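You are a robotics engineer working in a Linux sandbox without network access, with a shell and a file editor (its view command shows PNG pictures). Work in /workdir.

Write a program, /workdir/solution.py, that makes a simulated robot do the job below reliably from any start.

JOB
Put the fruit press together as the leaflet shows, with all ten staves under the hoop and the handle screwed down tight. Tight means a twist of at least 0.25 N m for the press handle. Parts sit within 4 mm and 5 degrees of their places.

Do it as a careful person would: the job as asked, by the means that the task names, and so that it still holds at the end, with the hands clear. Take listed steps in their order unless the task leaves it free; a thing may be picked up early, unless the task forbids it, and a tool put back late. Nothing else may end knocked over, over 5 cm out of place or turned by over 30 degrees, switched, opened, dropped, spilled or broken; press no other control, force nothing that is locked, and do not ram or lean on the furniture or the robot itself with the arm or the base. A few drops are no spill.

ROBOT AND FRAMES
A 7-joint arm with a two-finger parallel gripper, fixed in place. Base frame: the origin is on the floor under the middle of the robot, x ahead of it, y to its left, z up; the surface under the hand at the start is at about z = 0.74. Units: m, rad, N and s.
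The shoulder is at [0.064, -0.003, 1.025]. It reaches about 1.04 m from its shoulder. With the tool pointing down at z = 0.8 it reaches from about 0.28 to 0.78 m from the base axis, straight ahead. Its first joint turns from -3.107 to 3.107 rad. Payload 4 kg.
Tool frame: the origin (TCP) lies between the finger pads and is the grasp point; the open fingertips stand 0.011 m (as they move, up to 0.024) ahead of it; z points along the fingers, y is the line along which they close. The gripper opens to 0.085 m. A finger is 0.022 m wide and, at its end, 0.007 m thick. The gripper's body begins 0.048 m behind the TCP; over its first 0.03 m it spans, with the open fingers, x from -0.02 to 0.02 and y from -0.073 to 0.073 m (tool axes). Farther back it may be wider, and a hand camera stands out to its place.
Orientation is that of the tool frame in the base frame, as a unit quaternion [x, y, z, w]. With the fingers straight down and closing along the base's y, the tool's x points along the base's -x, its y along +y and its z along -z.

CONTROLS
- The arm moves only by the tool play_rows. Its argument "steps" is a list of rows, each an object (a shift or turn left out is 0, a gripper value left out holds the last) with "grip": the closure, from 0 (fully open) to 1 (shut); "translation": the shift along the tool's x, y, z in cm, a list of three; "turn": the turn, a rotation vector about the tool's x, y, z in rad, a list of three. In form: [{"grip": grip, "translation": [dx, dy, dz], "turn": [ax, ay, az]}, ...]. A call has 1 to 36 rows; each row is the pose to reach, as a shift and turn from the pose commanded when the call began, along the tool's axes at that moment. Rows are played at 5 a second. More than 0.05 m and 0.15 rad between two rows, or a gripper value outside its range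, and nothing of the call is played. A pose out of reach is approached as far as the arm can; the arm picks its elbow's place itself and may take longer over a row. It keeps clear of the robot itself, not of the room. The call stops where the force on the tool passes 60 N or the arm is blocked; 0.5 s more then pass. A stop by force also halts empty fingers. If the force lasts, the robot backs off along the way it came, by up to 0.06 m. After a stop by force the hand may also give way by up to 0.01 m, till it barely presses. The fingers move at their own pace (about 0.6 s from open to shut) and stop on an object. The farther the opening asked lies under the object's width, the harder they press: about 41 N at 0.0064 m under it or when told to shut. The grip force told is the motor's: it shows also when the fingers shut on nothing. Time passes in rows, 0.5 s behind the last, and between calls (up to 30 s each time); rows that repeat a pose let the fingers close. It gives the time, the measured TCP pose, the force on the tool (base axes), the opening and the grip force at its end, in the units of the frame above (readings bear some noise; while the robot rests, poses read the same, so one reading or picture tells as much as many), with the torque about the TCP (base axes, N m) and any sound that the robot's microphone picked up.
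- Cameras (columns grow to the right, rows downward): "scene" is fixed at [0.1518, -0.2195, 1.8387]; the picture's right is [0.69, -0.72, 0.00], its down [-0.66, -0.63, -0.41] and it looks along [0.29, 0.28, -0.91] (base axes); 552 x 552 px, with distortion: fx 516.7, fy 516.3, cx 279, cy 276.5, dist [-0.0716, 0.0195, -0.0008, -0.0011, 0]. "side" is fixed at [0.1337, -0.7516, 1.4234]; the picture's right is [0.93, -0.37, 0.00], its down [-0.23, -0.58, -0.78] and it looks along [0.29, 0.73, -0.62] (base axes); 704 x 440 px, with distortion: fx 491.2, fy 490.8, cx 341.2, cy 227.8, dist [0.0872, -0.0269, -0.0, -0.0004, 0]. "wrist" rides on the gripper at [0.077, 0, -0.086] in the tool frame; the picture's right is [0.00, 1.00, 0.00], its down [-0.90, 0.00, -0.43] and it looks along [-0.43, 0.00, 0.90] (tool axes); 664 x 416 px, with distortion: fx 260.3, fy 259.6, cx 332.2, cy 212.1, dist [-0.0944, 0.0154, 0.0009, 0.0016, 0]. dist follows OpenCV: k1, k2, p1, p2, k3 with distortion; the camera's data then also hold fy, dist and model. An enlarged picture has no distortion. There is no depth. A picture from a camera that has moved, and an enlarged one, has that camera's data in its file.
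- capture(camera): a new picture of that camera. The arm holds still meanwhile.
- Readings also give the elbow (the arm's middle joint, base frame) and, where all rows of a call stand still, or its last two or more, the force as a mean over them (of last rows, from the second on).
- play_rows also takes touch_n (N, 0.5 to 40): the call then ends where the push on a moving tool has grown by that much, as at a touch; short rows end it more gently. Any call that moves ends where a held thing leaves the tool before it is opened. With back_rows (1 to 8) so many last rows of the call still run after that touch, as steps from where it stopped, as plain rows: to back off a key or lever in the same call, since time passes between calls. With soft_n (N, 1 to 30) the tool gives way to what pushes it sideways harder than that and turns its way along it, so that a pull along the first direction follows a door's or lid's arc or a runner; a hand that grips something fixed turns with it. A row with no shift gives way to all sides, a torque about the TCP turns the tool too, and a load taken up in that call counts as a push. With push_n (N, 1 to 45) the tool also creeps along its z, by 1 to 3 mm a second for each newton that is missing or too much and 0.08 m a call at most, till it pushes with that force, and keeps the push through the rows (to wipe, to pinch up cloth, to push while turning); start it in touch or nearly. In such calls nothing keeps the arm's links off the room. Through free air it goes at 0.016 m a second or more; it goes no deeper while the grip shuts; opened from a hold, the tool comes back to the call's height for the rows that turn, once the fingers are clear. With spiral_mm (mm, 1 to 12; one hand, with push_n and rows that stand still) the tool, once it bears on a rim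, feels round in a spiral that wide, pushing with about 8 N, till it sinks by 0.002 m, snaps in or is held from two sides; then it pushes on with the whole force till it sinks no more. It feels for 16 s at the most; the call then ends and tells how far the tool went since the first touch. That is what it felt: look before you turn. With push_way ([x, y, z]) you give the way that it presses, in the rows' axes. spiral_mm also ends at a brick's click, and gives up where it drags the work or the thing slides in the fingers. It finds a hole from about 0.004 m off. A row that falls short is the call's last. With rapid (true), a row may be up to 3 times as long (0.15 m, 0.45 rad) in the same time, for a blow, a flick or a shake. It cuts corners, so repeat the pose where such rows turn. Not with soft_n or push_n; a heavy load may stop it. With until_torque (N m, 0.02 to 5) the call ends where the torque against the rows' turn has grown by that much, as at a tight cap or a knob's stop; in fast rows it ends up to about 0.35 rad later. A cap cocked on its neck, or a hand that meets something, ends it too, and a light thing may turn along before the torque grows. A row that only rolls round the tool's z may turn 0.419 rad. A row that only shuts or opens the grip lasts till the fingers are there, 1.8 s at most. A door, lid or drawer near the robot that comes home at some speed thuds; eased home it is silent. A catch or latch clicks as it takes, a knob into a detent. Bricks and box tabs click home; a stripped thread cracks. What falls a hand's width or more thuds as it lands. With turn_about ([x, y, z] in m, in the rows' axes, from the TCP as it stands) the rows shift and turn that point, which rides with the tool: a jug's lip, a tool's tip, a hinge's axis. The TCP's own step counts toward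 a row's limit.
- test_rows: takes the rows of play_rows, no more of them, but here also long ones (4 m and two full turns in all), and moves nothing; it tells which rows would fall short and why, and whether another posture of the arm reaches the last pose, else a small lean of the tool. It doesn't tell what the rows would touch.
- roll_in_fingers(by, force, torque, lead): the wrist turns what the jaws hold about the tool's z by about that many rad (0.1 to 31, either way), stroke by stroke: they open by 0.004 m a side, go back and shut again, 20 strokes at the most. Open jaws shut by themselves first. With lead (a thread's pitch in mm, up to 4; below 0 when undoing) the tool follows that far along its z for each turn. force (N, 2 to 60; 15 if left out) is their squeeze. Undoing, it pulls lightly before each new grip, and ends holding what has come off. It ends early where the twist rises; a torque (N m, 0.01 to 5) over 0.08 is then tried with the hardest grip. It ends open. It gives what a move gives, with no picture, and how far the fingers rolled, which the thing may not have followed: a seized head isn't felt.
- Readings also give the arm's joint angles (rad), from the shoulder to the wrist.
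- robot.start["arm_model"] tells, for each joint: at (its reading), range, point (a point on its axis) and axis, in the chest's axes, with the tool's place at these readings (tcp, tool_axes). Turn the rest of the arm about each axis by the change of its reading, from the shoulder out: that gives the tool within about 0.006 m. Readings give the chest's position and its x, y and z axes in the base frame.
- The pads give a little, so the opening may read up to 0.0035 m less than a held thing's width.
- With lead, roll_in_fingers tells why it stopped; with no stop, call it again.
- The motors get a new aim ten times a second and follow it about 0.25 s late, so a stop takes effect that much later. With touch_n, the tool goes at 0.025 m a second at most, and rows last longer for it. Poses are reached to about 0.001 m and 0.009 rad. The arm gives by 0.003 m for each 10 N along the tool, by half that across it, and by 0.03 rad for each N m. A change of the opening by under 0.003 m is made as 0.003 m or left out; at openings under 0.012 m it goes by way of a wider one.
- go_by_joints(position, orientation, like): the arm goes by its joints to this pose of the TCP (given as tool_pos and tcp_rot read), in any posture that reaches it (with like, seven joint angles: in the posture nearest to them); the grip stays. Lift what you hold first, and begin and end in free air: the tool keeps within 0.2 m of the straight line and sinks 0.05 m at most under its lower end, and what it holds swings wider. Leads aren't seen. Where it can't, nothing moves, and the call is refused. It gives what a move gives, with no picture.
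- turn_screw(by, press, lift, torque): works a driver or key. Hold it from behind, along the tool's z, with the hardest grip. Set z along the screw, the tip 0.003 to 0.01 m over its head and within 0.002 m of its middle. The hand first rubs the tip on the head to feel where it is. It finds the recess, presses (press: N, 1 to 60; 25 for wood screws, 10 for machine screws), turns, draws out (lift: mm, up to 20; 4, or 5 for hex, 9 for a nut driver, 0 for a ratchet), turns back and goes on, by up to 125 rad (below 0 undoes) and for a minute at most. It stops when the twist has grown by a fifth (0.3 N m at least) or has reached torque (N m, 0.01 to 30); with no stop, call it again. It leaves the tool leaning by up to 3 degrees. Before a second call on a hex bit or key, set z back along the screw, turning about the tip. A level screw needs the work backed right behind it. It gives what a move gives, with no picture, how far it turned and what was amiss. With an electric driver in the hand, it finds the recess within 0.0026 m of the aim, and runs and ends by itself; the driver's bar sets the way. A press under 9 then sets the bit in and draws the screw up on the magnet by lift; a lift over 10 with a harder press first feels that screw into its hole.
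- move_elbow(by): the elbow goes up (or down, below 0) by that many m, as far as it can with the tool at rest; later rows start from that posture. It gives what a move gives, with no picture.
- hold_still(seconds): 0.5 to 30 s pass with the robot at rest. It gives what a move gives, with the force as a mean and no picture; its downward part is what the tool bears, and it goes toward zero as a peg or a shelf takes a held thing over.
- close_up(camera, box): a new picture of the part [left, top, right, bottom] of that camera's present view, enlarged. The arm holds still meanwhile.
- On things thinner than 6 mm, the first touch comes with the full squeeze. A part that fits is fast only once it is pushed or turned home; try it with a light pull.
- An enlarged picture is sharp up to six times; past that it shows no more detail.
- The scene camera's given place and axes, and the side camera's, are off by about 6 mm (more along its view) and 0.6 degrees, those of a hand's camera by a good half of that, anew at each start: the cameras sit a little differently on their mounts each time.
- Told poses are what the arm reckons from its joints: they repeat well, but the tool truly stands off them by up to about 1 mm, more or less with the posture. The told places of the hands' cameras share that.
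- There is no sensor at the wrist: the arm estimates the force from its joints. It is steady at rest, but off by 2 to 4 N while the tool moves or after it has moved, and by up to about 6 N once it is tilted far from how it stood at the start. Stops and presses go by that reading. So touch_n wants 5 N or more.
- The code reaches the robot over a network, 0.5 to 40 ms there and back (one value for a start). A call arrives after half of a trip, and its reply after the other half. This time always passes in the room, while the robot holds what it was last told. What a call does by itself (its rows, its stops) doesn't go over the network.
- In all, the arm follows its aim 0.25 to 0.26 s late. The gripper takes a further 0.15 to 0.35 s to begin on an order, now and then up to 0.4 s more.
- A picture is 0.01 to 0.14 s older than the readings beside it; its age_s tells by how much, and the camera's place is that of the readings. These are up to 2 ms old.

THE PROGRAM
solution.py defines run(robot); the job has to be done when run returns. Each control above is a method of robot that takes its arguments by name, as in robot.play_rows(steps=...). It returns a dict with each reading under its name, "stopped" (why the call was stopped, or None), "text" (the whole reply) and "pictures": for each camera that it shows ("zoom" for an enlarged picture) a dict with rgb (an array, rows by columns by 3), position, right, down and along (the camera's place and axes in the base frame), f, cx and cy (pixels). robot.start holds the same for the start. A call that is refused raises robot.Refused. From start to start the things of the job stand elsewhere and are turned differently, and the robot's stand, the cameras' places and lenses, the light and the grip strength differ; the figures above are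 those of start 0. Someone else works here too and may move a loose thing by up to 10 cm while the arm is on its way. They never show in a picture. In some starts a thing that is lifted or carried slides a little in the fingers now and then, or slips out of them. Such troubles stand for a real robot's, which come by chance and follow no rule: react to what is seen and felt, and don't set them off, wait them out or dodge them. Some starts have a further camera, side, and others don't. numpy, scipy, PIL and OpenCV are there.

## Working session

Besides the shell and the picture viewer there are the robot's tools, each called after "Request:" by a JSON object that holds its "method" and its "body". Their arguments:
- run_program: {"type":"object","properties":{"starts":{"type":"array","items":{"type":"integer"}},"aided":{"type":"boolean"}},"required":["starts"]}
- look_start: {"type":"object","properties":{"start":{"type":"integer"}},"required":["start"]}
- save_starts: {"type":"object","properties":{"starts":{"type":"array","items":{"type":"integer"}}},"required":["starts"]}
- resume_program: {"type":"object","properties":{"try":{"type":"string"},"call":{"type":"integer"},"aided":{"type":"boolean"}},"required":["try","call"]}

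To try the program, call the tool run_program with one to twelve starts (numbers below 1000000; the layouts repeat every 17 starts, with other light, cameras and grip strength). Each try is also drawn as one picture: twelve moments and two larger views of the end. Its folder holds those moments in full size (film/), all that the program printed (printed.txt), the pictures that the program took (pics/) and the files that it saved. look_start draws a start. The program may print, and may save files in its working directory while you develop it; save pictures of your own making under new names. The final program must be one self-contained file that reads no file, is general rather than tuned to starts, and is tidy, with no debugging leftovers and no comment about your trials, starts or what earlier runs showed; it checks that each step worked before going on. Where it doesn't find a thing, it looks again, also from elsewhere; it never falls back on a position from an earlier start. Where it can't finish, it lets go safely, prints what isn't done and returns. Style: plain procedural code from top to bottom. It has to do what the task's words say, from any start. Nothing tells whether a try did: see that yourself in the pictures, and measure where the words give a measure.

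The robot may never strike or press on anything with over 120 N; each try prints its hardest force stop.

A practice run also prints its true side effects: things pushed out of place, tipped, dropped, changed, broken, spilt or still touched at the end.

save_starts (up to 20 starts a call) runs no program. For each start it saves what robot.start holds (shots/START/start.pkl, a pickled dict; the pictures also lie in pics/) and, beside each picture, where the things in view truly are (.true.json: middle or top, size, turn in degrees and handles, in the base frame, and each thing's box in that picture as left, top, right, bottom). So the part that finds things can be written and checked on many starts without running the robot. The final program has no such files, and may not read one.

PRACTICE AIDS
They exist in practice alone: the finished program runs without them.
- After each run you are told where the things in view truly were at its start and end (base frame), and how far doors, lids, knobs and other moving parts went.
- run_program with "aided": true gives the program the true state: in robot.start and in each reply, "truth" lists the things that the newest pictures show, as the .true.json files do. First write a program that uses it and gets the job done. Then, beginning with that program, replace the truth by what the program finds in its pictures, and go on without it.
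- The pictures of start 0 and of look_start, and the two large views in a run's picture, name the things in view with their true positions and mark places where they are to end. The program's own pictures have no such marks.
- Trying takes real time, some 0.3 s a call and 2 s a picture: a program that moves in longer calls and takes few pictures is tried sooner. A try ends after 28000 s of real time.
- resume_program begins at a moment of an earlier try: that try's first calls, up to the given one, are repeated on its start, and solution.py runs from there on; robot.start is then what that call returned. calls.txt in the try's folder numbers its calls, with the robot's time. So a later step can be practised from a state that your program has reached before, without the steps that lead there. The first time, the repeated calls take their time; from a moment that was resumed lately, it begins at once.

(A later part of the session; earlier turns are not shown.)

```bash
sed -n 1040,1560p /workdir/solution.py
```

```text
    The first survey also tells over what part of the table the parts are spread, and what wood is not of the job.
    """
    views = survey(shift)
    if not state.pan:
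        find_pan(views)
    state.things = [thing for thing in state.things if thing.placed]
    for shape in filter(unseen, SEARCH_ORDER):
        accept(resting_guesses(views, shape, np.eye(3), shape.face), 0.72)
    if parts_to_fit() and unseen(parts_to_fit()[0]):
        find_arrived(views, parts_to_fit()[0])
    for shape in filter(unseen, ASSEMBLY):
        accept(resting_guesses(views, shape, np.eye(3), shape.face), 0.55)
    if not state.spread:
        state.spread, state.foreign = Delaunay(hulls(state.things)[:, :2]), unknown_wood(views, 0.06)
    find_fallen(views, np.inf)
    if any(map(unseen, ASSEMBLY)):
        find_fallen(press_views(state.pan, 0.05), 0.16)
    state.misses = state.misses + 1 if any(map(unseen, ASSEMBLY)) else 0
    map_clutter(views)


# ---------------------------------------------------------------- planning

FINGER_ROOM = 0.011


def obstacles(point, without):
    points = np.vstack([state.clutter, hulls(thing for thing in state.things if thing is not without)])
    return points[norm((points - point)[:, :2]) < 0.3]


def clearance(hand, opening, points):
    return distance_to_boxes(hand_boxes(opening), to_local(hand, points)).min(initial=1.0)


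def clears_table(hand, opening):
    boxes, slope = hand_boxes(opening), hand.axes[2] * [1, 0, 1]
    lowest = hand.position[2] + (boxes * slope).min(1).sum(1) - boxes[:, 1, 1] * abs(hand.axes[2, 1]) - state.table
    return lowest[0] > 0.0005 and lowest[2:].min() > 0.008


def lean_of(pose):
    return np.arccos(np.clip(-pose.axes[2, 2], -1, 1))


def hand_for(grip, pose):
    """Where the hand has to be so that a thing held in this grip has that pose."""
    axes = pose.axes @ grip.axes.T
    return SimpleNamespace(position=pose.position - axes @ grip.position, axes=axes)


def raised(pose, height):
    return SimpleNamespace(position=pose.position + height * UP, axes=pose.axes)


def holds(shape):
    """The ways to take a shape, in its own axes: (hand's axes, point that the fingers pass, width, depth)."""
    top, all_round = shape.height * UP, np.arange(24) * np.pi / 12
    if shape is HANDLE:
        return [(hand_axes(yaw), top, 0.032, 0.016) for yaw in (0, np.pi)]
    if shape is HOOP:
        return [(hand_axes(yaw), top + side * 0.072 * heading(yaw + np.pi / 2), 0.014, 0.009)
                for yaw in all_round for side in (-1, 1)]
    if shape is STAVE:
        sides = [(0.0, 0.032, 0.012), (np.pi / 2, 0.012, 0.032), (np.pi, 0.032, 0.012), (-np.pi / 2, 0.012, 0.032)]
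        ways = [(hand_axes(yaw), top, width, 0.016) for yaw, width, _ in sides]
    else:
        _, radius, bottom, _ = shape.rings[-1]
        sides = [(yaw, 2 * radius, 0.0) for yaw in all_round if shape.reversible]
        ways = [(hand_axes(yaw), top, 2 * radius, min(shape.height - bottom - 0.0018, 0.016)) for yaw in all_round]
    for yaw, width, thickness in sides:
        for side in (-1, 1):
            sideways = hand_axes(yaw) @ turn([0.0, side * np.pi / 2, 0.0])
            ways += [(sideways, share * top - thickness / 2 * sideways[:, 2], width, depth)
                     for share in (0.16, 0.5, 0.84)
                     for depth in ((min(thickness - 0.0013, 0.018), 0.008) if thickness else (0.012,))]
    return ways


def grasps(thing):
    """The grasps that the arm can reach and that leave room for the hand, cheapest first."""
    points, own, found = obstacles(thing.position, thing), hulls([thing]), []
    ways = [way for way in holds(thing.shape) if thing.axes[2] @ way[0][:, 2] < -0.25]
    for pitch in np.arange(-0.7, 1.35, 0.1):
        options = []
        for straight, top, width, depth in ways:
            axes, opening = straight @ turn([0.0, pitch, 0.0]), width + FINGER_ROOM
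            sunk = depth - (0.004 if thing.shape is HOOP else 0.011) * abs(np.sin(pitch))
            place = top + 0.25 * sunk * straight[:, 2] + axes[:, 2] * (0.75 * sunk / np.cos(pitch) - fingertip(width))
            hand = SimpleNamespace(position=to_world(thing, place), axes=thing.axes @ axes)
            if (sunk > 0.0015 and clears_table(hand, width) and clearance(hand, opening, own) > 0.001
                    and all(reachable(hand.position + lift * UP, hand.axes) for lift in (0.0, 0.04))):
                room = clearance(hand, opening, points)
                if room > 0.003:
                    cost = (lean_of(hand) / 2 + 60 * max(0.018 - room, 0) + 0.08 * wrist_turn(hand)
                            + 40 * max(0.0107 - depth, 0) + state.doubt * state.chance.random())
                    options.append(SimpleNamespace(grip=relative(hand, thing), width=width, cost=cost, axes=hand.axes))
        found += sorted(options, key=lambda grasp: grasp.cost)[:8]
    return sorted(found, key=lambda grasp: grasp.cost)


def wrist_turn(hand):
    return abs(posture(hand.position, hand.axes)[6])


def plan(thing, choices, goals):
    """The cheapest grasp and goal that go together, with the height from which the thing is let go."""
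    best = None
    for grasp in choices:
        options = []
        for goal in goals if not best or grasp.cost < best.cost else []:
            hand = hand_for(grasp.grip, goal)
            if (lean_of(hand) < goal.most_lean and grasp.width < goal.most_width
                    and clears_table(raised(hand, goal.most_gap), grasp.width)
                    and all(reachable(hand.position + lift * UP, hand.axes) for lift in (0.0, goal.entry + 0.004))):
                spin = norm(turn_vector(hand.axes @ grasp.axes.T))
                options.append((grasp.cost + goal.cost + lean_of(hand) / 2 + 0.05 * spin + 0.08 * wrist_turn(hand),
                                hand, goal))
        for cost, hand, goal in sorted(options, key=lambda option: option[0])[:8]:
            points = obstacles(goal.position, thing)
            points = points[points[:, 2] > hand.position[2] - 0.08]
            for gap in np.arange(0, goal.most_gap + 1e-6, 0.002):
                if best and cost + 30 * gap >= best.cost:
                    break
                high = raised(hand, gap)
                if clears_table(high, grasp.width) and clearance(high, grasp.width + 0.008, points) > goal.room:
                    best = SimpleNamespace(thing=thing, grasp=grasp, goal=goal, gap=gap, cost=cost + 30 * gap)
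    return best


def make_goal(position, axes, entry=0.0, enough=-0.005, most_gap=0.0, room=0.004, **others):
    """A place for a thing.

    The thing enters it from so high above, and is safe once it has sunk by
    enough; the hand may let go short of the place by a gap.
    """
    others = {"on_press": True, "most_lean": 1.35, "most_width": FULL_OPENING,
              "cost": state.doubt * state.chance.random(), **others}
    return SimpleNamespace(position=position, axes=axes, entry=entry, enough=enough, most_gap=most_gap, room=room,
                           **others)


def on_press(shape):
    return [thing for thing in state.things if thing.placed and thing.shape is shape]


def stack_height():
    return PAN_FLOOR + sum(thing.shape.height for shape in (PLATE, DISC, BLOCK, COLLAR) for thing in on_press(shape))


def goals_on_press(shape):
    if shape is STAVE:
        goals = []
        for k in range(2, 7) if len(on_press(STAVE)) < 5 else range(7, 12):
            yaw = state.spout + (k + 0.5) * np.pi / 5
            pocket = state.pan.position + POCKET_RADIUS * heading(yaw) + (PAN_FLOOR - POCKET_DEPTH) * UP
            if not overlaps(make_thing(STAVE, pocket, turn(UP * yaw))):
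                goals += [make_goal(pocket, turn(UP * (yaw + flip)), POCKET_DEPTH, 0.011,
                                    most_lean=0.32, most_width=0.02) for flip in (0, np.pi)]
        return goals
    if shape is HOOP:
        height, limits = PAN_FLOOR - POCKET_DEPTH + STAVE.height - 0.014, (0.014, 0.005, 0.006, 0.0005)
    elif shape is HANDLE:
        height, limits = SPINDLE_TOP - THREAD_START, (THREAD_START, 0.0045, 0.0, 0.004)
    else:
        height, limits = stack_height(), (SPINDLE_TOP - stack_height(), 0.011, 0.06, 0.006)
    return [make_goal(state.pan.position + height * UP, turn(UP * k * np.pi / 12), *limits) for k in range(24)]


def goals_on_table(thing, lying=False):
    """Roomy spots within easy reach, on the part of the table over which the parts were spread."""
    spots = np.array([[x, y, state.table] for x in np.arange(0.3, 0.72, 0.02) for y in np.arange(-0.5, 0.6, 0.02)])
    spots = spots[state.spread.find_simplex(spots[:, :2]) >= 0]
    rooms = level_distance(np.vstack([state.clutter, hulls(state.things)]), spots)
    rooms -= 0.05 if lying else thing.shape.radius
    costs = (10 * np.maximum(0.07 - rooms, 0) + 9 * (rooms < 0.012)
             + 2 * abs(norm((spots - SHOULDER)[:, :2]) - 0.48) + 0.2 * norm(spots - thing.position))
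    goals = []
    while len(goals) < 120 and costs.min() < 9:
        spot, cost = spots[np.argmin(costs)], costs.min()
        costs[norm(spots - spot) < 0.08] = 9
        if lying:
            rolls = np.arange(0, 2 * np.pi, np.pi / 2 if thing.shape.period else np.pi / 6)
            attitudes = [turn(UP * (bearing(spot - SHOULDER) + side)) @ ON_ITS_SIDE @ turn(UP * roll)
                         for side in (-np.pi / 2, np.pi / 2) for roll in rolls]
        else:
            attitudes = [turn(UP * k * np.pi / 6) @ flip for k in range(12)
                         for flip in (np.eye(3), UPSIDE_DOWN)[:1 + (thing.shape.reversible and not stands(thing))]]
        goals += [make_goal(rest_on_table(thing.shape, spot, axes).position, axes, on_press=False, cost=cost,
                            most_gap=0.004 * (lying or thing.shape is not STAVE)) for axes in attitudes]
    return goals


def plan_drag(thing):
    """The pose in which the shut fingertips can bear on a thing, and the way along which it gets into the open."""
    own, points, options = hulls([thing]), obstacles(thing.position, thing), []
    tree, points = cKDTree(points), points[norm((points - middle_of(thing))[:, :2]) < 0.22]
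    ways = []
    for way in 0.06 * heading(np.arange(16) * np.pi / 8):
        rooms = np.array([tree.query(own + share * way)[0].min() for share in np.linspace(0, 1, 7)])
        end = middle_of(thing) + way
        if rooms.min() > min(rooms[0], 0.008) - 0.003:
            ways.append((2 * abs(norm((end - SHOULDER)[:2]) - 0.48) - 20 * np.minimum(rooms, 0.04).mean()
                         + 0.3 * (state.spread.find_simplex(end[:2]) < 0) + state.doubt * state.chance.random()
                         - (thing.shape is not STAVE) * abs(unit(way) @ thing.axes[:, 2]), way))
    for cost, way in sorted(ways, key=lambda option: option[0])[:4]:
        for share, yaw, pitch in product((-0.3, 0, 0.3), np.arange(12) * np.pi / 6, (0.0, 0.3, 0.6, 0.9, 1.2)):
            spot, axes = middle_of(thing) + share * thing.shape.height * thing.axes[:, 2], hand_axes(yaw, pitch)
            spot[2] = own[norm((own - spot)[:, :2]) < 0.02, 2].max(initial=spot[2]) + 0.011 * np.sin(pitch)
            path = [SimpleNamespace(position=spot - fingertip(0.0) * axes[:, 2] + shift, axes=axes)
                    for shift in (0.0, 0.04 * UP, way / 2, way)]
            if all(reachable(hand.position, axes) for hand in path):
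                room = min(clearance(hand, 0.0, points) for hand in path)
                if room > 0.003:
                    options.append((cost + pitch / 2 + abs(share) + 60 * max(0.018 - room, 0)
                                    + 0.08 * wrist_turn(path[0]), path[0], way))
    return min(options, key=lambda option: option[0])[1:] if options else None


# ---------------------------------------------------------------- handling

NUDGES = 0.0016 * np.array([[0, 0, 0], [0, 0, 0], [1, 0, 0], [-1, 0, 0], [0, 1, 0], [0, -1, 0]])


def go_to(hand, step=SLOW, **options):
    return move((hand.position, hand.axes, step), **options)


def pick(thing, grasp):
    """Looks at a thing from close above, takes it, and lifts it clear."""
    hover = raised(hand_for(grasp.grip, thing), 0.04)
    state.visited.append(middle_of(thing))
    travel(hover.position, hover.axes, grasp.width + FINGER_ROOM)
    view = look_at(thing)
    quality = locate([view], thing, 0.005, 0.1)
    if quality < 0.5:
        raise Trouble(f"the {thing.shape.name} is not where it was seen")
    hand = hand_for(grasp.grip, thing)
    if not move((hand.position + 0.025 * UP, hand.axes, 0.005), (hand.position, hand.axes, 0.005), touch_n=8):
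        if state.position[2] - hand.position[2] > 0.002:
            raise Trouble(f"the fingers met something on the way to the {thing.shape.name}")
    set_opening(0.0)
    if not grasp.width - 0.004 < state.opening < grasp.width + 0.003:
        raise Trouble(f"the fingers did not close on the {thing.shape.name}")
    state.held, state.grip, state.width, thing.placed = thing, grasp.grip, state.opening, False
    if not go_to(raised(state, 0.03), 0.006):
        raise Trouble(f"the {thing.shape.name} does not come free")


def measure_grip():
    """Sees how the held thing lies in the fingers, in which it may have slid."""
    thing = state.held
    view = look_at(thing)
    pads = SimpleNamespace(position=to_world(state, (fingertip(state.width) - 0.006) * UP), axes=state.axes)
    give = 0.004 if thing.shape is STAVE else 0.015
    fits = []
    for shift, pitch in ((0.0015, 0.02), (0.005, 0.06), (0.01, 0.2), (0.01, 0.2)):
        slack = np.array([shift, 0.0005, shift, give, pitch, give])
        if fits:
            search([view], thing, pads, slack, shift / 8)
        quality = refine([view], thing, pads, slack, [0.001, 0.0007, 0.0005, 0.0004, 0.0003])
        fits.append((quality - 0.04 * len(fits), relative(state, thing)))
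    quality, grip = max(fits, key=lambda fit: fit[0])
    if quality > 0.5:
        state.grip = grip
    note(state.reply)
    return quality


def sight_pan():
    """The shift that makes the pan's known place agree with what the camera sees from here."""
    pan, known = state.pan, state.pan.position.copy()
    slack = np.array([0.001, 0.001, 0, 0, 0, 0])
    quality = refine([look_at(pan)], pan, level_pivot(pan), slack, [0.001, 0.0006, 0.0004])
    shift, pan.position = pan.position - known, known
    return shift if quality > 0.4 else np.zeros(3)


def lower(goal, gap):
    """Lowers the held thing into its place; where it catches, lifts it, looks again and retries."""
    thing, clear = state.held, goal.entry + 0.005
    for nudge in NUDGES:
        measure_grip()
        hand = hand_for(state.grip, goal)
        if thing.position[2] - goal.position[2] > clear + 0.02:
            go_to(raised(hand, thing.position[2] - goal.position[2]), 0.004)
        if not go_to(raised(hand, clear), 0.005, touch_n=8):
            go_to(raised(state, 0.025))
            continue
        aim = SimpleNamespace(position=goal.position + nudge + (sight_pan() if goal.on_press else 0), axes=goal.axes)
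        measure_grip()
        hand = hand_for(state.grip, aim)
        move(*[(hand.position + height * UP, hand.axes, step) for height, step in
               ((clear, 0.002), (max(goal.entry - 0.005, gap), 0.0015), (gap, 0.004))], touch_n=8)
        if goal.position[2] + goal.entry - thing.position[2] > goal.enough:
            return
        go_to(raised(state, 0.008), 0.004)
    raise Trouble(f"the {thing.shape.name} does not go into its place")


def put(goal, gap):
    """Takes the held thing to its place, lets go, and sees that it stays there."""
    thing = state.held
    high = raised(hand_for(state.grip, goal), STAVE.height + 0.012 if thing.shape is STAVE else goal.entry + 0.015)
    travel(high.position, high.axes)
    lower(goal, gap)
    state.held = None
    set_opening(state.width + 0.009)
    rise(state.position[2] - state.table + 0.05)
    thing.position, thing.axes = goal.position, goal.axes
    view = look_at(thing)
    if not is_at([view], thing, goal):
        raise Trouble(f"the {thing.shape.name} is not where it was put")
    thing.placed = goal.on_press
    right_way_up(thing)


def carry(plans):
    """Carries out the cheapest of some plans; False if there is none."""
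    best = min(filter(None, plans), key=lambda each: each.cost, default=None)
    if best:
        pick(best.thing, best.grasp)
        put(best.goal, best.gap)
    return bool(best)


def stand_up(thing):
    """Stands a fallen thing on the table; it may first have to be laid where the hand can tip it."""
    if thing.shape.reversible and not plan(thing, grasps(thing), goals_on_table(thing)):
        carry([plan(thing, grasps(thing), goals_on_table(thing, lying=True))])
    return carry([plan(thing, grasps(thing), goals_on_table(thing))])


def drag(thing):
    """Draws a thing that the fingers can't get round into the open; False if they can't get at it at all."""
    best = plan_drag(thing) if middle_of(thing)[2] < state.table + 0.04 else None
    if not best:
        return False
    hand, way = best
    travel(hand.position + 0.04 * UP, hand.axes, 0.0)
    go_to(raised(hand, -0.008), 0.004, touch_n=6)
    if state.position[2] < hand.position[2] + 0.008:
        play([(state.position + share * way, state.axes) for share in np.linspace(0, 1, 16)],
             push_n=8, push_way=(-state.axes[2]).tolist())
        thing.position = thing.position + way
    rise(state.position[2] - state.table + 0.05)
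    set_opening(FULL_OPENING)
    if locate([look_at(thing, 0.03)], thing, 0.008, 0.3) < 0.7:
        raise Trouble(f"the {thing.shape.name} is not where it was drawn to")
    return True


def make_room(thing):
    """Moves the nearest part that stands in the hand's way to a thing."""
    near = [other for other in state.things if other is not thing and other.shape in ASSEMBLY
            and norm((middle_of(other) - middle_of(thing))[:2]) < 0.09 + other.shape.radius
            and (not other.placed or other.shape is thing.shape is STAVE and not stands(thing))]
    return any(carry([plan(other, grasps(other), goals_on_table(other))])
               for other in sorted(near, key=lambda other: norm(middle_of(other) - middle_of(thing))))


def fit_part(shape):
    """Gets one more part of this shape onto the press, by way of a handier spot if need be."""
    count = len(on_press(shape))
    for _ in range(6):
        fallen = [thing for thing in state.things if not thing.placed and not stands(thing)]
        for thing in sorted(fallen, key=lambda thing: -middle_of(thing)[2]):
            stand_up(thing)
        loose = [thing for thing in state.things if thing.shape is shape and not thing.placed]
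        goals = goals_on_press(shape)
        choices = [(thing, grasps(thing)) for thing in loose if goals and stands(thing)]
        if not (carry([plan(thing, ways, goals) for thing, ways in choices])
                or carry([plan(thing, ways, goals_on_table(thing)) for thing, ways in choices])
                or any(map(drag, loose)) or any(map(make_room, loose))):
            break
        if len(on_press(shape)) > count:
            return
    raise Trouble(f"no {shape.name} is to be seen where the hand can get at it")


def set_down(thing):
    """Sets the held thing down on a free spot of the table, however it lies in the fingers."""
    rise(SPINDLE_TOP + 0.125)
    measure_grip()
    grasp = SimpleNamespace(grip=state.grip, width=state.width, axes=state.axes, cost=0.0)
    best = plan(thing, [grasp], goals_on_table(thing)) or plan(thing, [grasp], goals_on_table(thing, lying=True))
    if best:
        put(best.goal, best.gap)


def free_hand():
    """Sets down whatever the hand still holds, by touch if nothing else serves, and takes the hand up."""
    state.width = note(state.robot.hold_still(seconds=0.5))["width"]
    if state.held and state.opening > 0.005:
        with suppress(Trouble):
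            set_down(state.held)
    holding, state.held = state.held and state.opening > 0.005, None
    if holding:
        go_to(raised(state, state.table + 0.025 - state.position[2]), 0.005, touch_n=8)
    if state.reply["grasp_force"] > 5:
        set_opening(state.opening + 0.009)
    rise(SPINDLE_TOP + 0.125)


# -------------------------------------------------------------- the handle

HUB_OPENING = 0.046


def twist(angle, row):
    """Turns the gripped handle, bearing down lightly; True if it resists with the goal torque."""
    count = int(np.ceil(abs(angle) / row))
    rows = [{"turn": [0.0, 0.0, angle * (k + 1) / count]} for k in range(count)]
    reply = note(state.robot.play_rows(steps=rows, push_n=5, until_torque=GOAL_TORQUE))
    return "torque" in (reply["stopped"] or "")


def sight_handle(handle):
    """Finds which way the handle points, and how high it is on the spindle."""
    view, place = look_at(handle, 0.03), handle.position
    handle.axes = max((turn(UP * yaw) for yaw in np.arange(48) * np.pi / 48),
                      key=lambda axes: tinted([view], place + HANDLE.core @ axes.T, RED).sum())
    slack = np.array([0.001, 0.001, 0.003, 0.02, 0.02, 0.15])
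    search([view], handle, level_pivot(handle), slack, 0.0007)
    quality = refine([view], handle, level_pivot(handle), slack, [0.001, 0.0007, 0.0005, 0.0004])
    height, handle.position, handle.axes = handle.position[2], place, turn(UP * bearing(handle.axes[:, 0]))
    if quality < 0.6:
        raise Trouble("the handle is not to be seen on the spindle")
    handle.position = np.r_[place[:2], height]


def grip_on_handle(handle, way):
    """The hand's pose on the handle's hub from which the wrist can turn far that way."""
    start = bearing(handle.position - SHOULDER) + way * 1.2
    return SimpleNamespace(position=handle.position + (HANDLE.height - 0.016 + fingertip(0.032)) * UP,
                           axes=hand_axes(start + wrap(bearing(handle.axes[:, 0]) - start, np.pi)))


def half_turn(handle, way):
    """Turns the handle by half a turn, clockwise for way 1; True if it resists twice over."""
    hand = grip_on_handle(handle, way)
    if not (go_to(raised(hand, 0.03)) and go_to(hand, 0.005, touch_n=8)):
        raise Trouble("the fingers met something on the way to the handle")
    set_opening(0.0)
    if abs(state.opening - 0.032) > 0.004:
        raise Trouble("the fingers did not close on the handle")
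    stroke = min(np.pi, 2.7 + way * posture(hand.position, hand.axes)[6])
    resists = twist(way * stroke, 0.2) and twist(way * 0.6, 0.04)
    set_opening(HUB_OPENING)
    rise(hand.position[2] - state.table + 0.03)
    sight_handle(handle)
    return resists


def screw_down(handle):
    """Screws the handle down until it is tight on the collar; where it binds higher up, backs it off once."""
    hover = raised(grip_on_handle(handle, 1), 0.03)
    travel(hover.position, hover.axes, HUB_OPENING)
    sight_handle(handle)
    for backed_off in (False, True):
        if backed_off:
            half_turn(handle, -1)
            half_turn(handle, -1)
        if not any(half_turn(handle, 1) for _ in range(14)):
            raise Trouble("the handle turns without getting tight")
        if handle.position[2] - state.table < stack_height() + 0.0025:
            return
    raise Trouble("the handle binds above the collar")


# ----------------------------------------------------------------- the job

def begin(robot):
    state.robot, state.held, state.pan, state.spread, state.things, state.visited = robot, None, None, None, [], []
    state.mount, state.table, state.misses, state.doubt = np.zeros(6), 0.74, 0, 0.0
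    state.chance = np.random.default_rng(0)
    note(robot.start)
    picture = robot.start["pictures"]["wrist"]
    state.lens = relative(state, SimpleNamespace(
        position=np.array(picture["position"]),
        axes=np.column_stack([picture["right"], picture["down"], picture["along"]])))
    state.lens.focal, state.lens.centre = picture["f"], np.array([picture["cx"], picture["cy"]])
    state.lens.size = np.array(picture["rgb"].shape[1::-1])


def parts_to_fit():
    return [shape for shape in ASSEMBLY for _ in range(shape.count - len(on_press(shape)))]


def run(robot):
    begin(robot)
    setbacks, least_left, tight = 0, np.inf, False
    while not tight and setbacks < MOST_SETBACKS:
        try:
            free_hand()
            find_parts(0.15 * (setbacks % 3 - 1) if setbacks else 0.0)
            while parts_to_fit():
                fit_part(parts_to_fit()[0])
            screw_down(on_press(HANDLE)[0])
            tight = True
        except (Trouble, robot.Refused) as trouble:
            print(f"Setback: {trouble}.")
            setbacks = setbacks + 1 if len(parts_to_fit()) >= least_left else 1
            least_left = min(least_left, len(parts_to_fit()))
            state.doubt = 0.1 * (setbacks - 1)
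    for _ in range(3):
        try:
            free_hand()
            break
        except (Trouble, robot.Refused) as trouble:
            print(f"Setback: {trouble}.")
    if tight:
        print("The press is put together and its handle is tight.")
    else:
        print("Not done:", ", ".join([f"fit {shape.name}" for shape in parts_to_fit()] + ["tighten handle"]))
```

```bash
cd /workdir && cp solution.py dev/final_v1.py && md5sum solution.py && free -m
```

```text
c56f0bfdc5f6a0de63eba87321ad9362  solution.py
               total        used        free      shared  buff/cache   available
Mem:            3984         393        3471          13         379        3591
Swap:              0           0           0
```

Request:
{"method": "run_program", "body": {"starts": [164,165,166,167,168,169,170,171], "aided": false}}

```text
start 164: the program ran to its end; ended at 726 s after 415 calls; force stops 0; side effects: none; picture: runs/026_start164/film.png
truly, at the start (base frame, m): oak stave middle [0.525, -0.045, 0.787], turned -82.0 degrees; oak stave middle [0.604, 0.362, 0.787], turned -173.0 degrees; oak stave middle [0.39, 0.285, 0.787], turned -19.0 degrees; oak stave middle [0.57, 0.321, 0.787], turned 100.0 degrees; oak stave middle [0.412, 0.337, 0.787], turned -120.0 degrees; oak stave middle [0.368, -0.038, 0.787], turned -101.0 degrees; oak stave middle [0.703, -0.055, 0.787], turned -31.0 degrees; oak stave middle [0.444, -0.135, 0.787], turned 102.0 degrees; oak stave middle [0.463, 0.048, 0.787], turned -180.0 degrees; oak stave middle [0.779, -0.084, 0.787], turned -177.0 degrees; drain plate middle [0.557, -0.402, 0.749], turned -142.0 degrees; pressing disc middle [0.598, -0.554, 0.754], turned 0.0 degrees; pressure block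 middle [0.62, 0.441, 0.752], turned 109.0 degrees; pressure block middle [0.353, 0.193, 0.752], turned -22.0 degrees; basket hoop middle [0.875, -0.239, 0.749], turned 33.0 degrees; thrust collar middle [0.73, -0.388, 0.746], turned -19.0 degrees
truly, at the end (base frame, m): oak stave middle [0.534, -0.252, 0.831], turned -126.0 degrees; oak stave middle [0.61, -0.254, 0.83], turned 126.0 degrees; oak stave middle [0.509, -0.18, 0.83], turned -18.0 degrees; oak stave middle [0.533, -0.146, 0.83], turned 126.0 degrees; oak stave middle [0.61, -0.147, 0.83], turned -126.0 degrees; oak stave middle [0.572, -0.134, 0.83], turned -90.0 degrees; oak stave middle [0.572, -0.266, 0.83], turned -90.0 degrees; oak stave middle [0.509, -0.22, 0.83], turned 18.0 degrees; oak stave middle [0.635, -0.18, 0.83], turned -162.0 degrees; oak stave middle [0.634, -0.221, 0.83], turned 162.0 degrees; drain plate middle [0.572, -0.2, 0.808], turned -142.0 degrees; pressing disc middle [0.572, -0.2, 0.831], turned 0.0 degrees; pressure block middle [0.572, -0.2, 0.881], turned 64.0 degrees; pressure block middle [0.572, -0.199, 0.857], turned -70.0 degrees; basket hoop middle [0.572, -0.199, 0.873], turned 33.0 degrees; thrust collar middle [0.573, -0.2, 0.899], turned -16.0 degrees
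The press is put together and its handle is tight.

start 165: the program ran to its end; ended at 718 s after 407 calls; force stops 0; side effects: none; picture: runs/026_start165/film.png
truly, at the start (base frame, m): oak stave middle [0.443, 0.398, 0.787], turned -124.0 degrees; oak stave middle [0.412, 0.292, 0.787], turned -32.0 degrees; oak stave middle [0.499, 0.103, 0.787], turned -22.0 degrees; oak stave middle [0.377, 0.196, 0.787], turned -97.0 degrees; oak stave middle [0.493, 0.169, 0.787], turned 12.0 degrees; oak stave middle [0.316, 0.027, 0.787], turned 132.0 degrees; oak stave middle [0.671, 0.365, 0.787], turned -152.0 degrees; oak stave middle [0.761, 0.158, 0.787], turned 65.0 degrees; oak stave middle [0.48, 0.478, 0.787], turned 98.0 degrees; oak stave middle [0.416, 0.157, 0.787], turned -106.0 degrees; drain plate middle [0.493, -0.297, 0.749], turned 58.0 degrees; pressing disc middle [0.725, -0.311, 0.754], turned -176.0 degrees; pressure block middle [0.346, 0.436, 0.752], turned 39.0 degrees; pressure block middle [0.652, 0.458, 0.752], turned 93.0 degrees; basket hoop middle [0.84, -0.109, 0.749], turned -138.0 degrees; thrust collar middle [0.463, -0.41, 0.746], turned 79.0 degrees
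truly, at the end (base frame, m): oak stave middle [0.611, -0.047, 0.83], turned -126.0 degrees; oak stave middle [0.533, -0.046, 0.83], turned -54.0 degrees; oak stave middle [0.572, -0.166, 0.83], turned -90.0 degrees; oak stave middle [0.572, -0.036, 0.831], turned -90.0 degrees; oak stave middle [0.635, -0.079, 0.83], turned 18.0 degrees; oak stave middle [0.509, -0.08, 0.83], turned 162.0 degrees; oak stave middle [0.635, -0.12, 0.83], turned 162.0 degrees; oak stave middle [0.611, -0.153, 0.83], turned 126.0 degrees; oak stave middle [0.509, -0.12, 0.83], turned 18.0 degrees; oak stave middle [0.533, -0.153, 0.83], turned -126.0 degrees; drain plate middle [0.572, -0.1, 0.808], turned 59.0 degrees; pressing disc middle [0.572, -0.099, 0.831], turned -176.0 degrees; pressure block middle [0.572, -0.1, 0.857], turned 10.0 degrees; pressure block middle [0.572, -0.099, 0.881], turned 33.0 degrees; basket hoop middle [0.571, -0.1, 0.873], turned -168.0 degrees; thrust collar middle [0.571, -0.1, 0.899], turned 110.0 degrees
The press is put together and its handle is tight.

start 166: the program ran to its end; ended at 1370 s after 758 calls; force stops 0; side effects: none; picture: runs/026_start166/film.png
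truly, at the start (base frame, m): oak stave middle [0.76, -0.088, 0.787], turned 135.0 degrees; oak stave middle [0.352, 0.22, 0.787], turned -153.0 degrees; oak stave middle [0.561, -0.124, 0.787], turned -9.0 degrees; oak stave middle [0.717, 0.287, 0.787], turned 158.0 degrees; oak stave middle [0.724, 0.021, 0.787], turned -18.0 degrees; oak stave middle [0.671, 0.096, 0.787], turned -88.0 degrees; oak stave middle [0.588, 0.251, 0.787], turned -98.0 degrees; oak stave middle [0.31, -0.083, 0.787], turned 6.0 degrees; oak stave middle [0.782, 0.097, 0.787], turned -152.0 degrees; oak stave middle [0.766, -0.135, 0.787], turned -111.0 degrees; drain plate middle [0.384, -0.515, 0.749], turned -53.0 degrees; pressing disc middle [0.728, -0.552, 0.754], turned -5.0 degrees; pressure block middle [0.457, 0.087, 0.752], turned -162.0 degrees; pressure block middle [0.617, 0.356, 0.752], turned 124.0 degrees; basket hoop middle [0.896, -0.343, 0.749], turned 146.0 degrees; thrust collar middle [0.362, -0.279, 0.746], turned 14.0 degrees
truly, at the end (base frame, m): oak stave middle [0.572, -0.366, 0.83], turned 90.0 degrees; oak stave middle [0.61, -0.247, 0.83], turned -126.0 degrees; oak stave middle [0.51, -0.279, 0.83], turned -18.0 degrees; oak stave middle [0.611, -0.354, 0.83], turned -54.0 degrees; oak stave middle [0.533, -0.247, 0.83], turned -54.0 degrees; oak stave middle [0.533, -0.353, 0.83], turned -126.0 degrees; oak stave middle [0.572, -0.234, 0.83], turned -90.0 degrees; oak stave middle [0.509, -0.32, 0.83], turned 18.0 degrees; oak stave middle [0.635, -0.32, 0.83], turned 162.0 degrees; oak stave middle [0.635, -0.28, 0.83], turned -162.0 degrees; drain plate middle [0.572, -0.301, 0.808], turned -53.0 degrees; pressing disc middle [0.572, -0.299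, 0.831], turned -6.0 degrees; pressure block middle [0.572, -0.299, 0.857], turned 167.0 degrees; pressure block middle [0.572, -0.299, 0.881], turned 68.0 degrees; basket hoop middle [0.572, -0.3, 0.872], turned 161.0 degrees; thrust collar middle [0.573, -0.3, 0.899], turned 14.0 degrees
Setback: the block is not where it was seen.
Setback: the stave has slipped from the grip.
Setback: the stave has slipped from the grip.
Setback: the stave has slipped from the grip.
Setback: the stave is not where it was drawn to.
Setback: the stave is not where it was drawn to.
Setback: the stave is not where it was drawn to.
The press is put together and its handle is tight.

start 167: the program ran to its end; ended at 717 s after 399 calls; force stops 0; side effects: none; picture: runs/026_start167/film.png
truly, at the start (base frame, m): oak stave middle [0.55, 0.119, 0.787], turned -72.0 degrees; oak stave middle [0.715, 0.187, 0.787], turned -134.0 degrees; oak stave middle [0.737, -0.001, 0.787], turned 117.0 degrees; oak stave middle [0.421, 0.142, 0.787], turned 151.0 degrees; oak stave middle [0.486, 0.026, 0.787], turned -111.0 degrees; oak stave middle [0.422, -0.008, 0.787], turned 124.0 degrees; oak stave middle [0.776, -0.106, 0.787], turned -38.0 degrees; oak stave middle [0.572, 0.059, 0.787], turned 11.0 degrees; oak stave middle [0.729, -0.069, 0.787], turned 161.0 degrees; oak stave middle [0.703, 0.104, 0.787], turned -65.0 degrees; drain plate middle [0.49, -0.353, 0.749], turned 113.0 degrees; pressing disc middle [0.655, -0.284, 0.754], turned -1.0 degrees; pressure block middle [0.461, 0.265, 0.752], turned -78.0 degrees; pressure block middle [0.71, 0.346, 0.752], turned 80.0 degrees; basket hoop middle [0.931, -0.115, 0.749], turned -75.0 degrees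; thrust collar middle [0.709, -0.454, 0.746], turned 153.0 degrees
truly, at the end (base frame, m): oak stave middle [0.572, -0.034, 0.83], turned -90.0 degrees; oak stave middle [0.509, -0.12, 0.83], turned -162.0 degrees; oak stave middle [0.572, -0.166, 0.83], turned 90.0 degrees; oak stave middle [0.509, -0.08, 0.83], turned 162.0 degrees; oak stave middle [0.533, -0.153, 0.83], turned -126.0 degrees; oak stave middle [0.611, -0.154, 0.83], turned 126.0 degrees; oak stave middle [0.635, -0.079, 0.83], turned 18.0 degrees; oak stave middle [0.611, -0.047, 0.83], turned 54.0 degrees; oak stave middle [0.634, -0.121, 0.83], turned 162.0 degrees; oak stave middle [0.533, -0.046, 0.83], turned -54.0 degrees; drain plate middle [0.573, -0.1, 0.808], turned 112.0 degrees; pressing disc middle [0.572, -0.1, 0.831], turned -1.0 degrees; pressure block middle [0.572, -0.101, 0.857], turned -101.0 degrees; pressure block middle [0.572, -0.1, 0.881], turned 50.0 degrees; basket hoop middle [0.571, -0.1, 0.872], turned -105.0 degrees; thrust collar middle [0.572, -0.1, 0.899], turned 167.0 degrees
The press is put together and its handle is tight.

start 168: the program ran to its end; ended at 866 s after 482 calls; force stops 0; side effects: none; picture: runs/026_start168/film.png
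truly, at the start (base frame, m): oak stave middle [0.608, 0.085, 0.787], turned -161.0 degrees; oak stave middle [0.438, 0.332, 0.787], turned -162.0 degrees; oak stave middle [0.386, 0.33, 0.787], turned 8.0 degrees; oak stave middle [0.394, 0.112, 0.787], turned -116.0 degrees; oak stave middle [0.479, 0.141, 0.787], turned -156.0 degrees; oak stave middle [0.741, 0.082, 0.787], turned 141.0 degrees; oak stave middle [0.724, 0.528, 0.787], turned 109.0 degrees; oak stave middle [0.649, 0.402, 0.787], turned -122.0 degrees; oak stave middle [0.341, 0.22, 0.787], turned -65.0 degrees; oak stave middle [0.425, 0.014, 0.787], turned -147.0 degrees; drain plate middle [0.413, -0.332, 0.749], turned 80.0 degrees; pressing disc middle [0.566, -0.305, 0.754], turned -87.0 degrees; pressure block middle [0.547, 0.523, 0.752], turned 66.0 degrees; pressure block middle [0.538, 0.44, 0.752], turned 104.0 degrees; basket hoop middle [0.856, -0.164, 0.749], turned 12.0 degrees; thrust collar middle [0.745, -0.346, 0.746], turned 149.0 degrees
truly, at the end (base frame, m): oak stave middle [0.509, -0.08, 0.83], turned -18.0 degrees; oak stave middle [0.611, -0.153, 0.83], turned 126.0 degrees; oak stave middle [0.635, -0.121, 0.83], turned -18.0 degrees; oak stave middle [0.534, -0.153, 0.83], turned -126.0 degrees; oak stave middle [0.611, -0.047, 0.83], turned -126.0 degrees; oak stave middle [0.533, -0.047, 0.83], turned 126.0 degrees; oak stave middle [0.635, -0.079, 0.83], turned 18.0 degrees; oak stave middle [0.572, -0.166, 0.83], turned -90.0 degrees; oak stave middle [0.572, -0.034, 0.83], turned -90.0 degrees; oak stave middle [0.51, -0.121, 0.83], turned -162.0 degrees; drain plate middle [0.573, -0.1, 0.808], turned 65.0 degrees; pressing disc middle [0.572, -0.1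, 0.831], turned -87.0 degrees; pressure block middle [0.572, -0.1, 0.857], turned 21.0 degrees; pressure block middle [0.572, -0.1, 0.881], turned 58.0 degrees; basket hoop middle [0.573, -0.099, 0.872], turned 27.0 degrees; thrust collar middle [0.572, -0.1, 0.899], turned 165.0 degrees
Setback: the stave has slipped from the grip.
The press is put together and its handle is tight.

start 169: the program ran to its end; ended at 1193 s after 679 calls; force stops 0; side effects: none; picture: runs/026_start169/film.png
truly, at the start (base frame, m): oak stave middle [0.434, 0.155, 0.787], turned 149.0 degrees; oak stave middle [0.549, -0.05, 0.787], turned -45.0 degrees; oak stave middle [0.68, 0.227, 0.787], turned 62.0 degrees; oak stave middle [0.765, 0.173, 0.787], turned -112.0 degrees; oak stave middle [0.395, 0.031, 0.787], turned -84.0 degrees; oak stave middle [0.639, -0.022, 0.787], turned -125.0 degrees; oak stave middle [0.633, 0.354, 0.787], turned 120.0 degrees; oak stave middle [0.677, 0.037, 0.787], turned -85.0 degrees; oak stave middle [0.472, 0.063, 0.787], turned 53.0 degrees; oak stave middle [0.529, 0.397, 0.787], turned 167.0 degrees; drain plate middle [0.391, -0.293, 0.749], turned 93.0 degrees; pressing disc middle [0.762, -0.459, 0.754], turned -126.0 degrees; pressure block middle [0.75, 0.271, 0.752], turned 113.0 degrees; pressure block middle [0.345, 0.173, 0.752], turned -19.0 degrees; basket hoop middle [0.867, -0.182, 0.749], turned -176.0 degrees; thrust collar middle [0.486, -0.522, 0.746], turned 123.0 degrees
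truly, at the end (base frame, m): oak stave middle [0.611, -0.253, 0.83], turned 126.0 degrees; oak stave middle [0.572, -0.266, 0.83], turned -90.0 degrees; oak stave middle [0.61, -0.147, 0.83], turned 54.0 degrees; oak stave middle [0.635, -0.22, 0.83], turned 162.0 degrees; oak stave middle [0.533, -0.254, 0.83], turned -126.0 degrees; oak stave middle [0.533, -0.147, 0.83], turned -54.0 degrees; oak stave middle [0.509, -0.22, 0.83], turned -162.0 degrees; oak stave middle [0.572, -0.134, 0.83], turned -90.0 degrees; oak stave middle [0.509, -0.18, 0.83], turned -18.0 degrees; oak stave middle [0.635, -0.18, 0.83], turned 18.0 degrees; drain plate middle [0.573, -0.2, 0.808], turned 93.0 degrees; pressing disc middle [0.572, -0.2, 0.831], turned -141.0 degrees; pressure block middle [0.572, -0.2, 0.881], turned 112.0 degrees; pressure block middle [0.572, -0.2, 0.857], turned -65.0 degrees; basket hoop middle [0.572, -0.2, 0.872], turned -176.0 degrees; thrust collar middle [0.572, -0.2, 0.899], turned 135.0 degrees
Setback: the stave has slipped from the grip.
Setback: the arm was stopped on its way.
Setback: the stave has slipped from the grip.
Setback: the stave is not where it was seen.
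Setback: the handle is not where it was seen.
The press is put together and its handle is tight.

start 170: the program ran to its end; ended at 749 s after 436 calls; force stops 0; side effects: none; picture: runs/026_start170/film.png
truly, at the start (base frame, m): oak stave middle [0.476, 0.119, 0.787], turned -102.0 degrees; oak stave middle [0.594, 0.093, 0.787], turned 155.0 degrees; oak stave middle [0.658, 0.478, 0.787], turned -50.0 degrees; oak stave middle [0.498, 0.077, 0.787], turned 139.0 degrees; oak stave middle [0.321, 0.097, 0.787], turned -152.0 degrees; oak stave middle [0.343, -0.013, 0.787], turned -26.0 degrees; oak stave middle [0.423, 0.108, 0.787], turned -145.0 degrees; oak stave middle [0.678, 0.128, 0.787], turned 52.0 degrees; oak stave middle [0.356, 0.048, 0.787], turned 109.0 degrees; oak stave middle [0.403, 0.221, 0.787], turned 113.0 degrees; drain plate middle [0.462, -0.344, 0.749], turned 169.0 degrees; pressing disc middle [0.691, -0.235, 0.754], turned -68.0 degrees; pressure block middle [0.27, 0.364, 0.752], turned 20.0 degrees; pressure block middle [0.683, 0.224, 0.752], turned 164.0 degrees; basket hoop middle [0.756, -0.049, 0.749], turned 9.0 degrees; thrust collar middle [0.318, -0.085, 0.746], turned -91.0 degrees
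truly, at the end (base frame, m): oak stave middle [0.561, 0.004, 0.83], turned -126.0 degrees; oak stave middle [0.483, 0.003, 0.83], turned 126.0 degrees; oak stave middle [0.56, -0.103, 0.83], turned -54.0 degrees; oak stave middle [0.585, -0.07, 0.83], turned 162.0 degrees; oak stave middle [0.459, -0.07, 0.83], turned -162.0 degrees; oak stave middle [0.459, -0.03, 0.83], turned -18.0 degrees; oak stave middle [0.585, -0.029, 0.83], turned -162.0 degrees; oak stave middle [0.483, -0.103, 0.83], turned 54.0 degrees; oak stave middle [0.522, -0.116, 0.83], turned 90.0 degrees; oak stave middle [0.522, 0.014, 0.831], turned 90.0 degrees; drain plate middle [0.522, -0.05, 0.808], turned 167.0 degrees; pressing disc middle [0.522, -0.05, 0.831], turned -66.0 degrees; pressure block middle [0.523, -0.05, 0.881], turned -38.0 degrees; pressure block middle [0.523, -0.05, 0.857], turned 128.0 degrees; basket hoop middle [0.522, -0.05, 0.873], turned 9.0 degrees; thrust collar middle [0.522, -0.05, 0.899], turned -95.0 degrees
Setback: the handle has slipped from the grip.
The press is put together and its handle is tight.

start 171: the program ran to its end; ended at 698 s after 396 calls; force stops 0; side effects: none; picture: runs/026_start171/film.png
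truly, at the start (base frame, m): oak stave middle [0.313, 0.121, 0.787], turned 23.0 degrees; oak stave middle [0.342, 0.01, 0.787], turned -72.0 degrees; oak stave middle [0.709, 0.109, 0.787], turned 144.0 degrees; oak stave middle [0.534, 0.508, 0.787], turned -100.0 degrees; oak stave middle [0.597, 0.499, 0.787], turned -158.0 degrees; oak stave middle [0.639, 0.229, 0.787], turned 173.0 degrees; oak stave middle [0.639, 0.377, 0.787], turned -176.0 degrees; oak stave middle [0.714, 0.306, 0.787], turned 110.0 degrees; oak stave middle [0.348, 0.069, 0.787], turned 65.0 degrees; oak stave middle [0.322, 0.349, 0.787], turned -30.0 degrees; drain plate middle [0.43, -0.338, 0.749], turned -107.0 degrees; pressing disc middle [0.697, -0.338, 0.754], turned -151.0 degrees; pressure block middle [0.522, 0.429, 0.752], turned 67.0 degrees; pressure block middle [0.714, 0.435, 0.752], turned 70.0 degrees; basket hoop middle [0.779, -0.102, 0.749], turned -100.0 degrees; thrust collar middle [0.475, -0.453, 0.746], turned -116.0 degrees
truly, at the end (base frame, m): oak stave middle [0.46, -0.12, 0.83], turned 18.0 degrees; oak stave middle [0.522, -0.034, 0.83], turned -90.0 degrees; oak stave middle [0.46, -0.08, 0.83], turned 162.0 degrees; oak stave middle [0.522, -0.165, 0.831], turned -90.0 degrees; oak stave middle [0.585, -0.08, 0.83], turned -162.0 degrees; oak stave middle [0.561, -0.153, 0.83], turned 126.0 degrees; oak stave middle [0.584, -0.121, 0.83], turned 162.0 degrees; oak stave middle [0.561, -0.046, 0.83], turned 54.0 degrees; oak stave middle [0.483, -0.154, 0.83], turned 54.0 degrees; oak stave middle [0.484, -0.047, 0.83], turned -54.0 degrees; drain plate middle [0.523, -0.1, 0.808], turned -106.0 degrees; pressing disc middle [0.522, -0.1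, 0.831], turned -165.0 degrees; pressure block middle [0.522, -0.099, 0.857], turned 111.0 degrees; pressure block middle [0.522, -0.099, 0.881], turned 55.0 degrees; basket hoop middle [0.522, -0.1, 0.873], turned -70.0 degrees; thrust collar middle [0.522, -0.101, 0.899], turned -90.0 degrees
The press is put together and its handle is tight.
```

View /workdir/runs/026_start166/film.png

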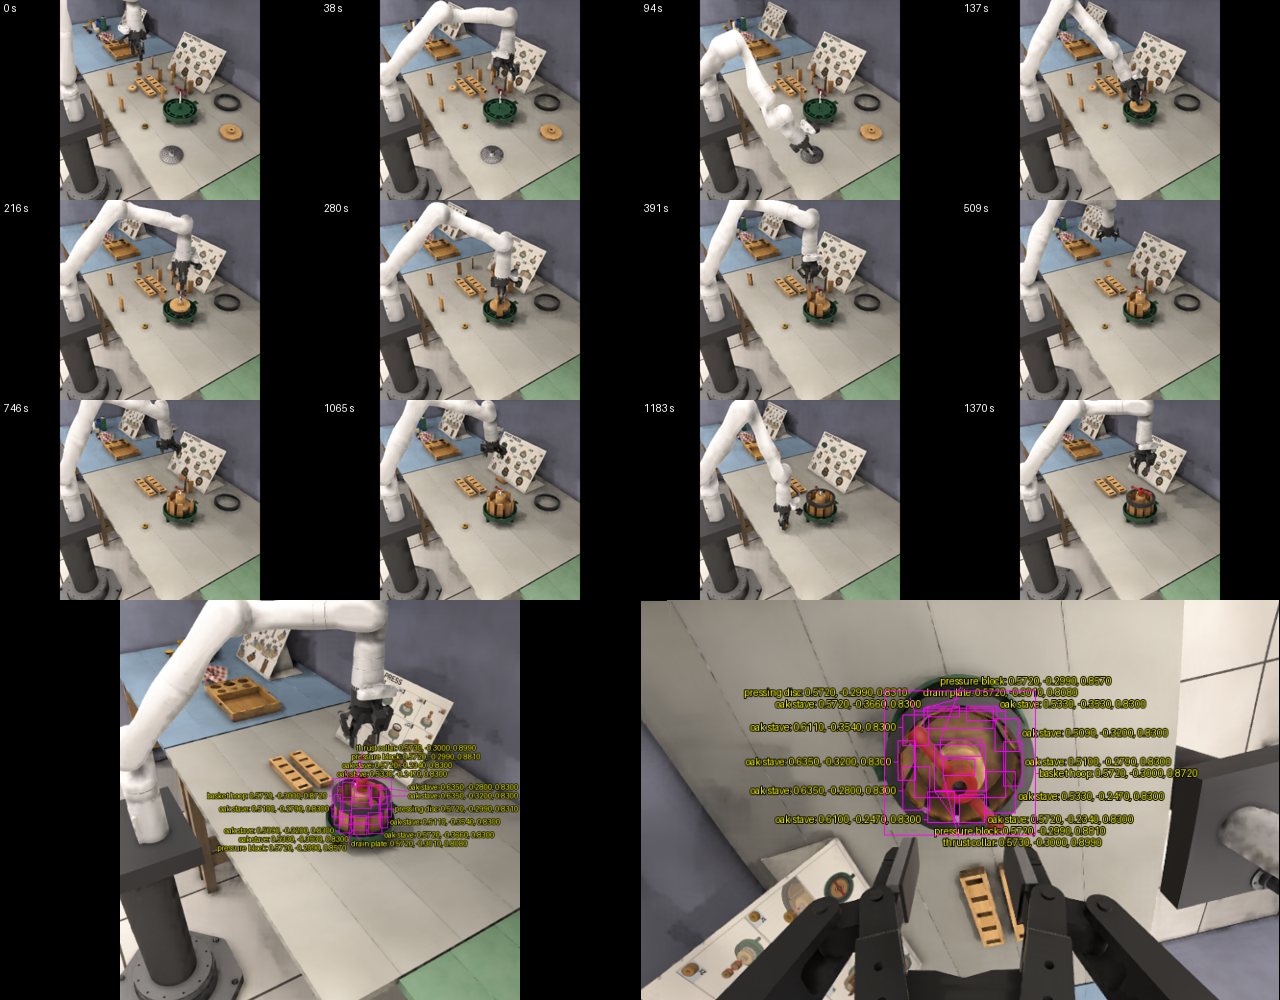

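View /workdir/runs/026_start169/film.png

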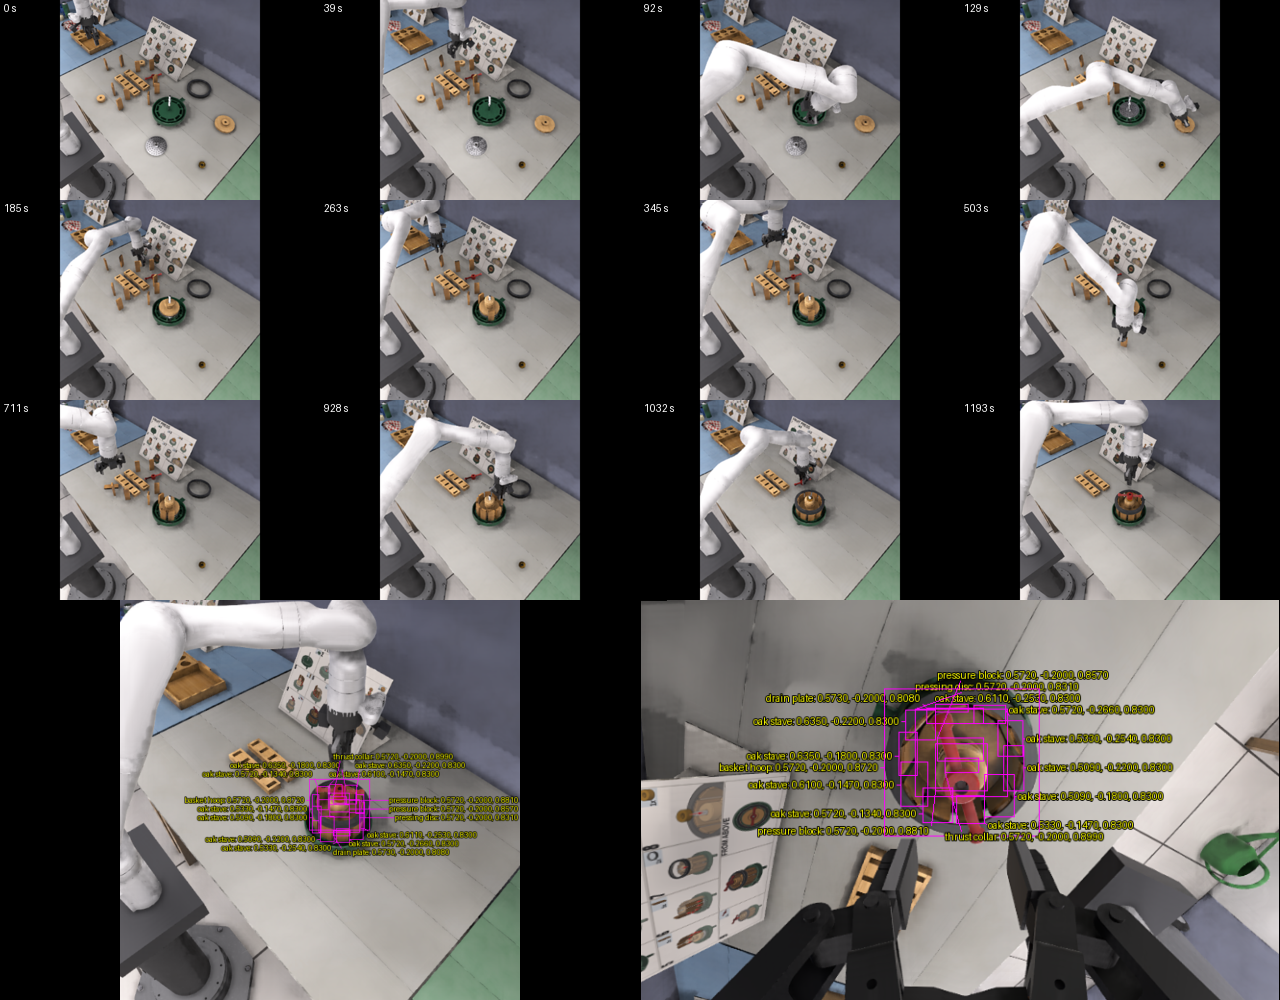

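```bash
cd /workdir/runs; ls 026_start169; ls 026_start169/film; head -5 026_start169/calls.txt | cut -c1-300; cat 026_start169/printed.txt | cut -c1-300
```

```text
calls.txt
film
film.png
pics
printed.txt
solution.py
00_0s.png
01_39s.png
02_92s.png
03_129s.png
04_185s.png
05_263s.png
06_345s.png
07_503s.png
08_711s.png
09_928s.png
10_1032s.png
11_1193s.png
1 1.0 s hold_still
2 1.7 s play_rows
3 6.2 s play_rows
4 6.9 s play_rows
5 6.9 s close_up
Setback: the stave has slipped from the grip.
Setback: the arm was stopped on its way.
Setback: the stave has slipped from the grip.
Setback: the stave is not where it was seen.
Setback: the handle is not where it was seen.
The press is put together and its handle is tight.
```

```bash
cd /workdir/runs/026_start169; grep -v "close_up\|play_rows$" calls.txt | cut -c1-200 | head -60; ls pics | wc -l; python3 - <<'E'
from PIL import Image
import glob
fs=sorted(glob.glob('film/*.png'))
ims=[Image.open(f) for f in fs]
print([i.size for i in ims])
sel=[6,7,8,9]
w,h=ims[0].size
out=Image.new('RGB',(2*w,2*h))
for k,s in enumerate(sel): out.paste(ims[s],((k%2)*w,(k//2)*h))
out.save('/tmp/m.png')
E
```

```text
1 1.0 s hold_still
20 19.3 s move_elbow
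153 272.0 s hold_still
215 386.9 s hold_still
295 535.7 s hold_still
356 649.1 s hold_still
554 981.8 s hold_still
678 1191.3 s hold_still
532
[(640, 400), (640, 400), (640, 400), (640, 400), (640, 400), (640, 400), (640, 400), (640, 400), (640, 400), (640, 400), (640, 400), (640, 400)]
```

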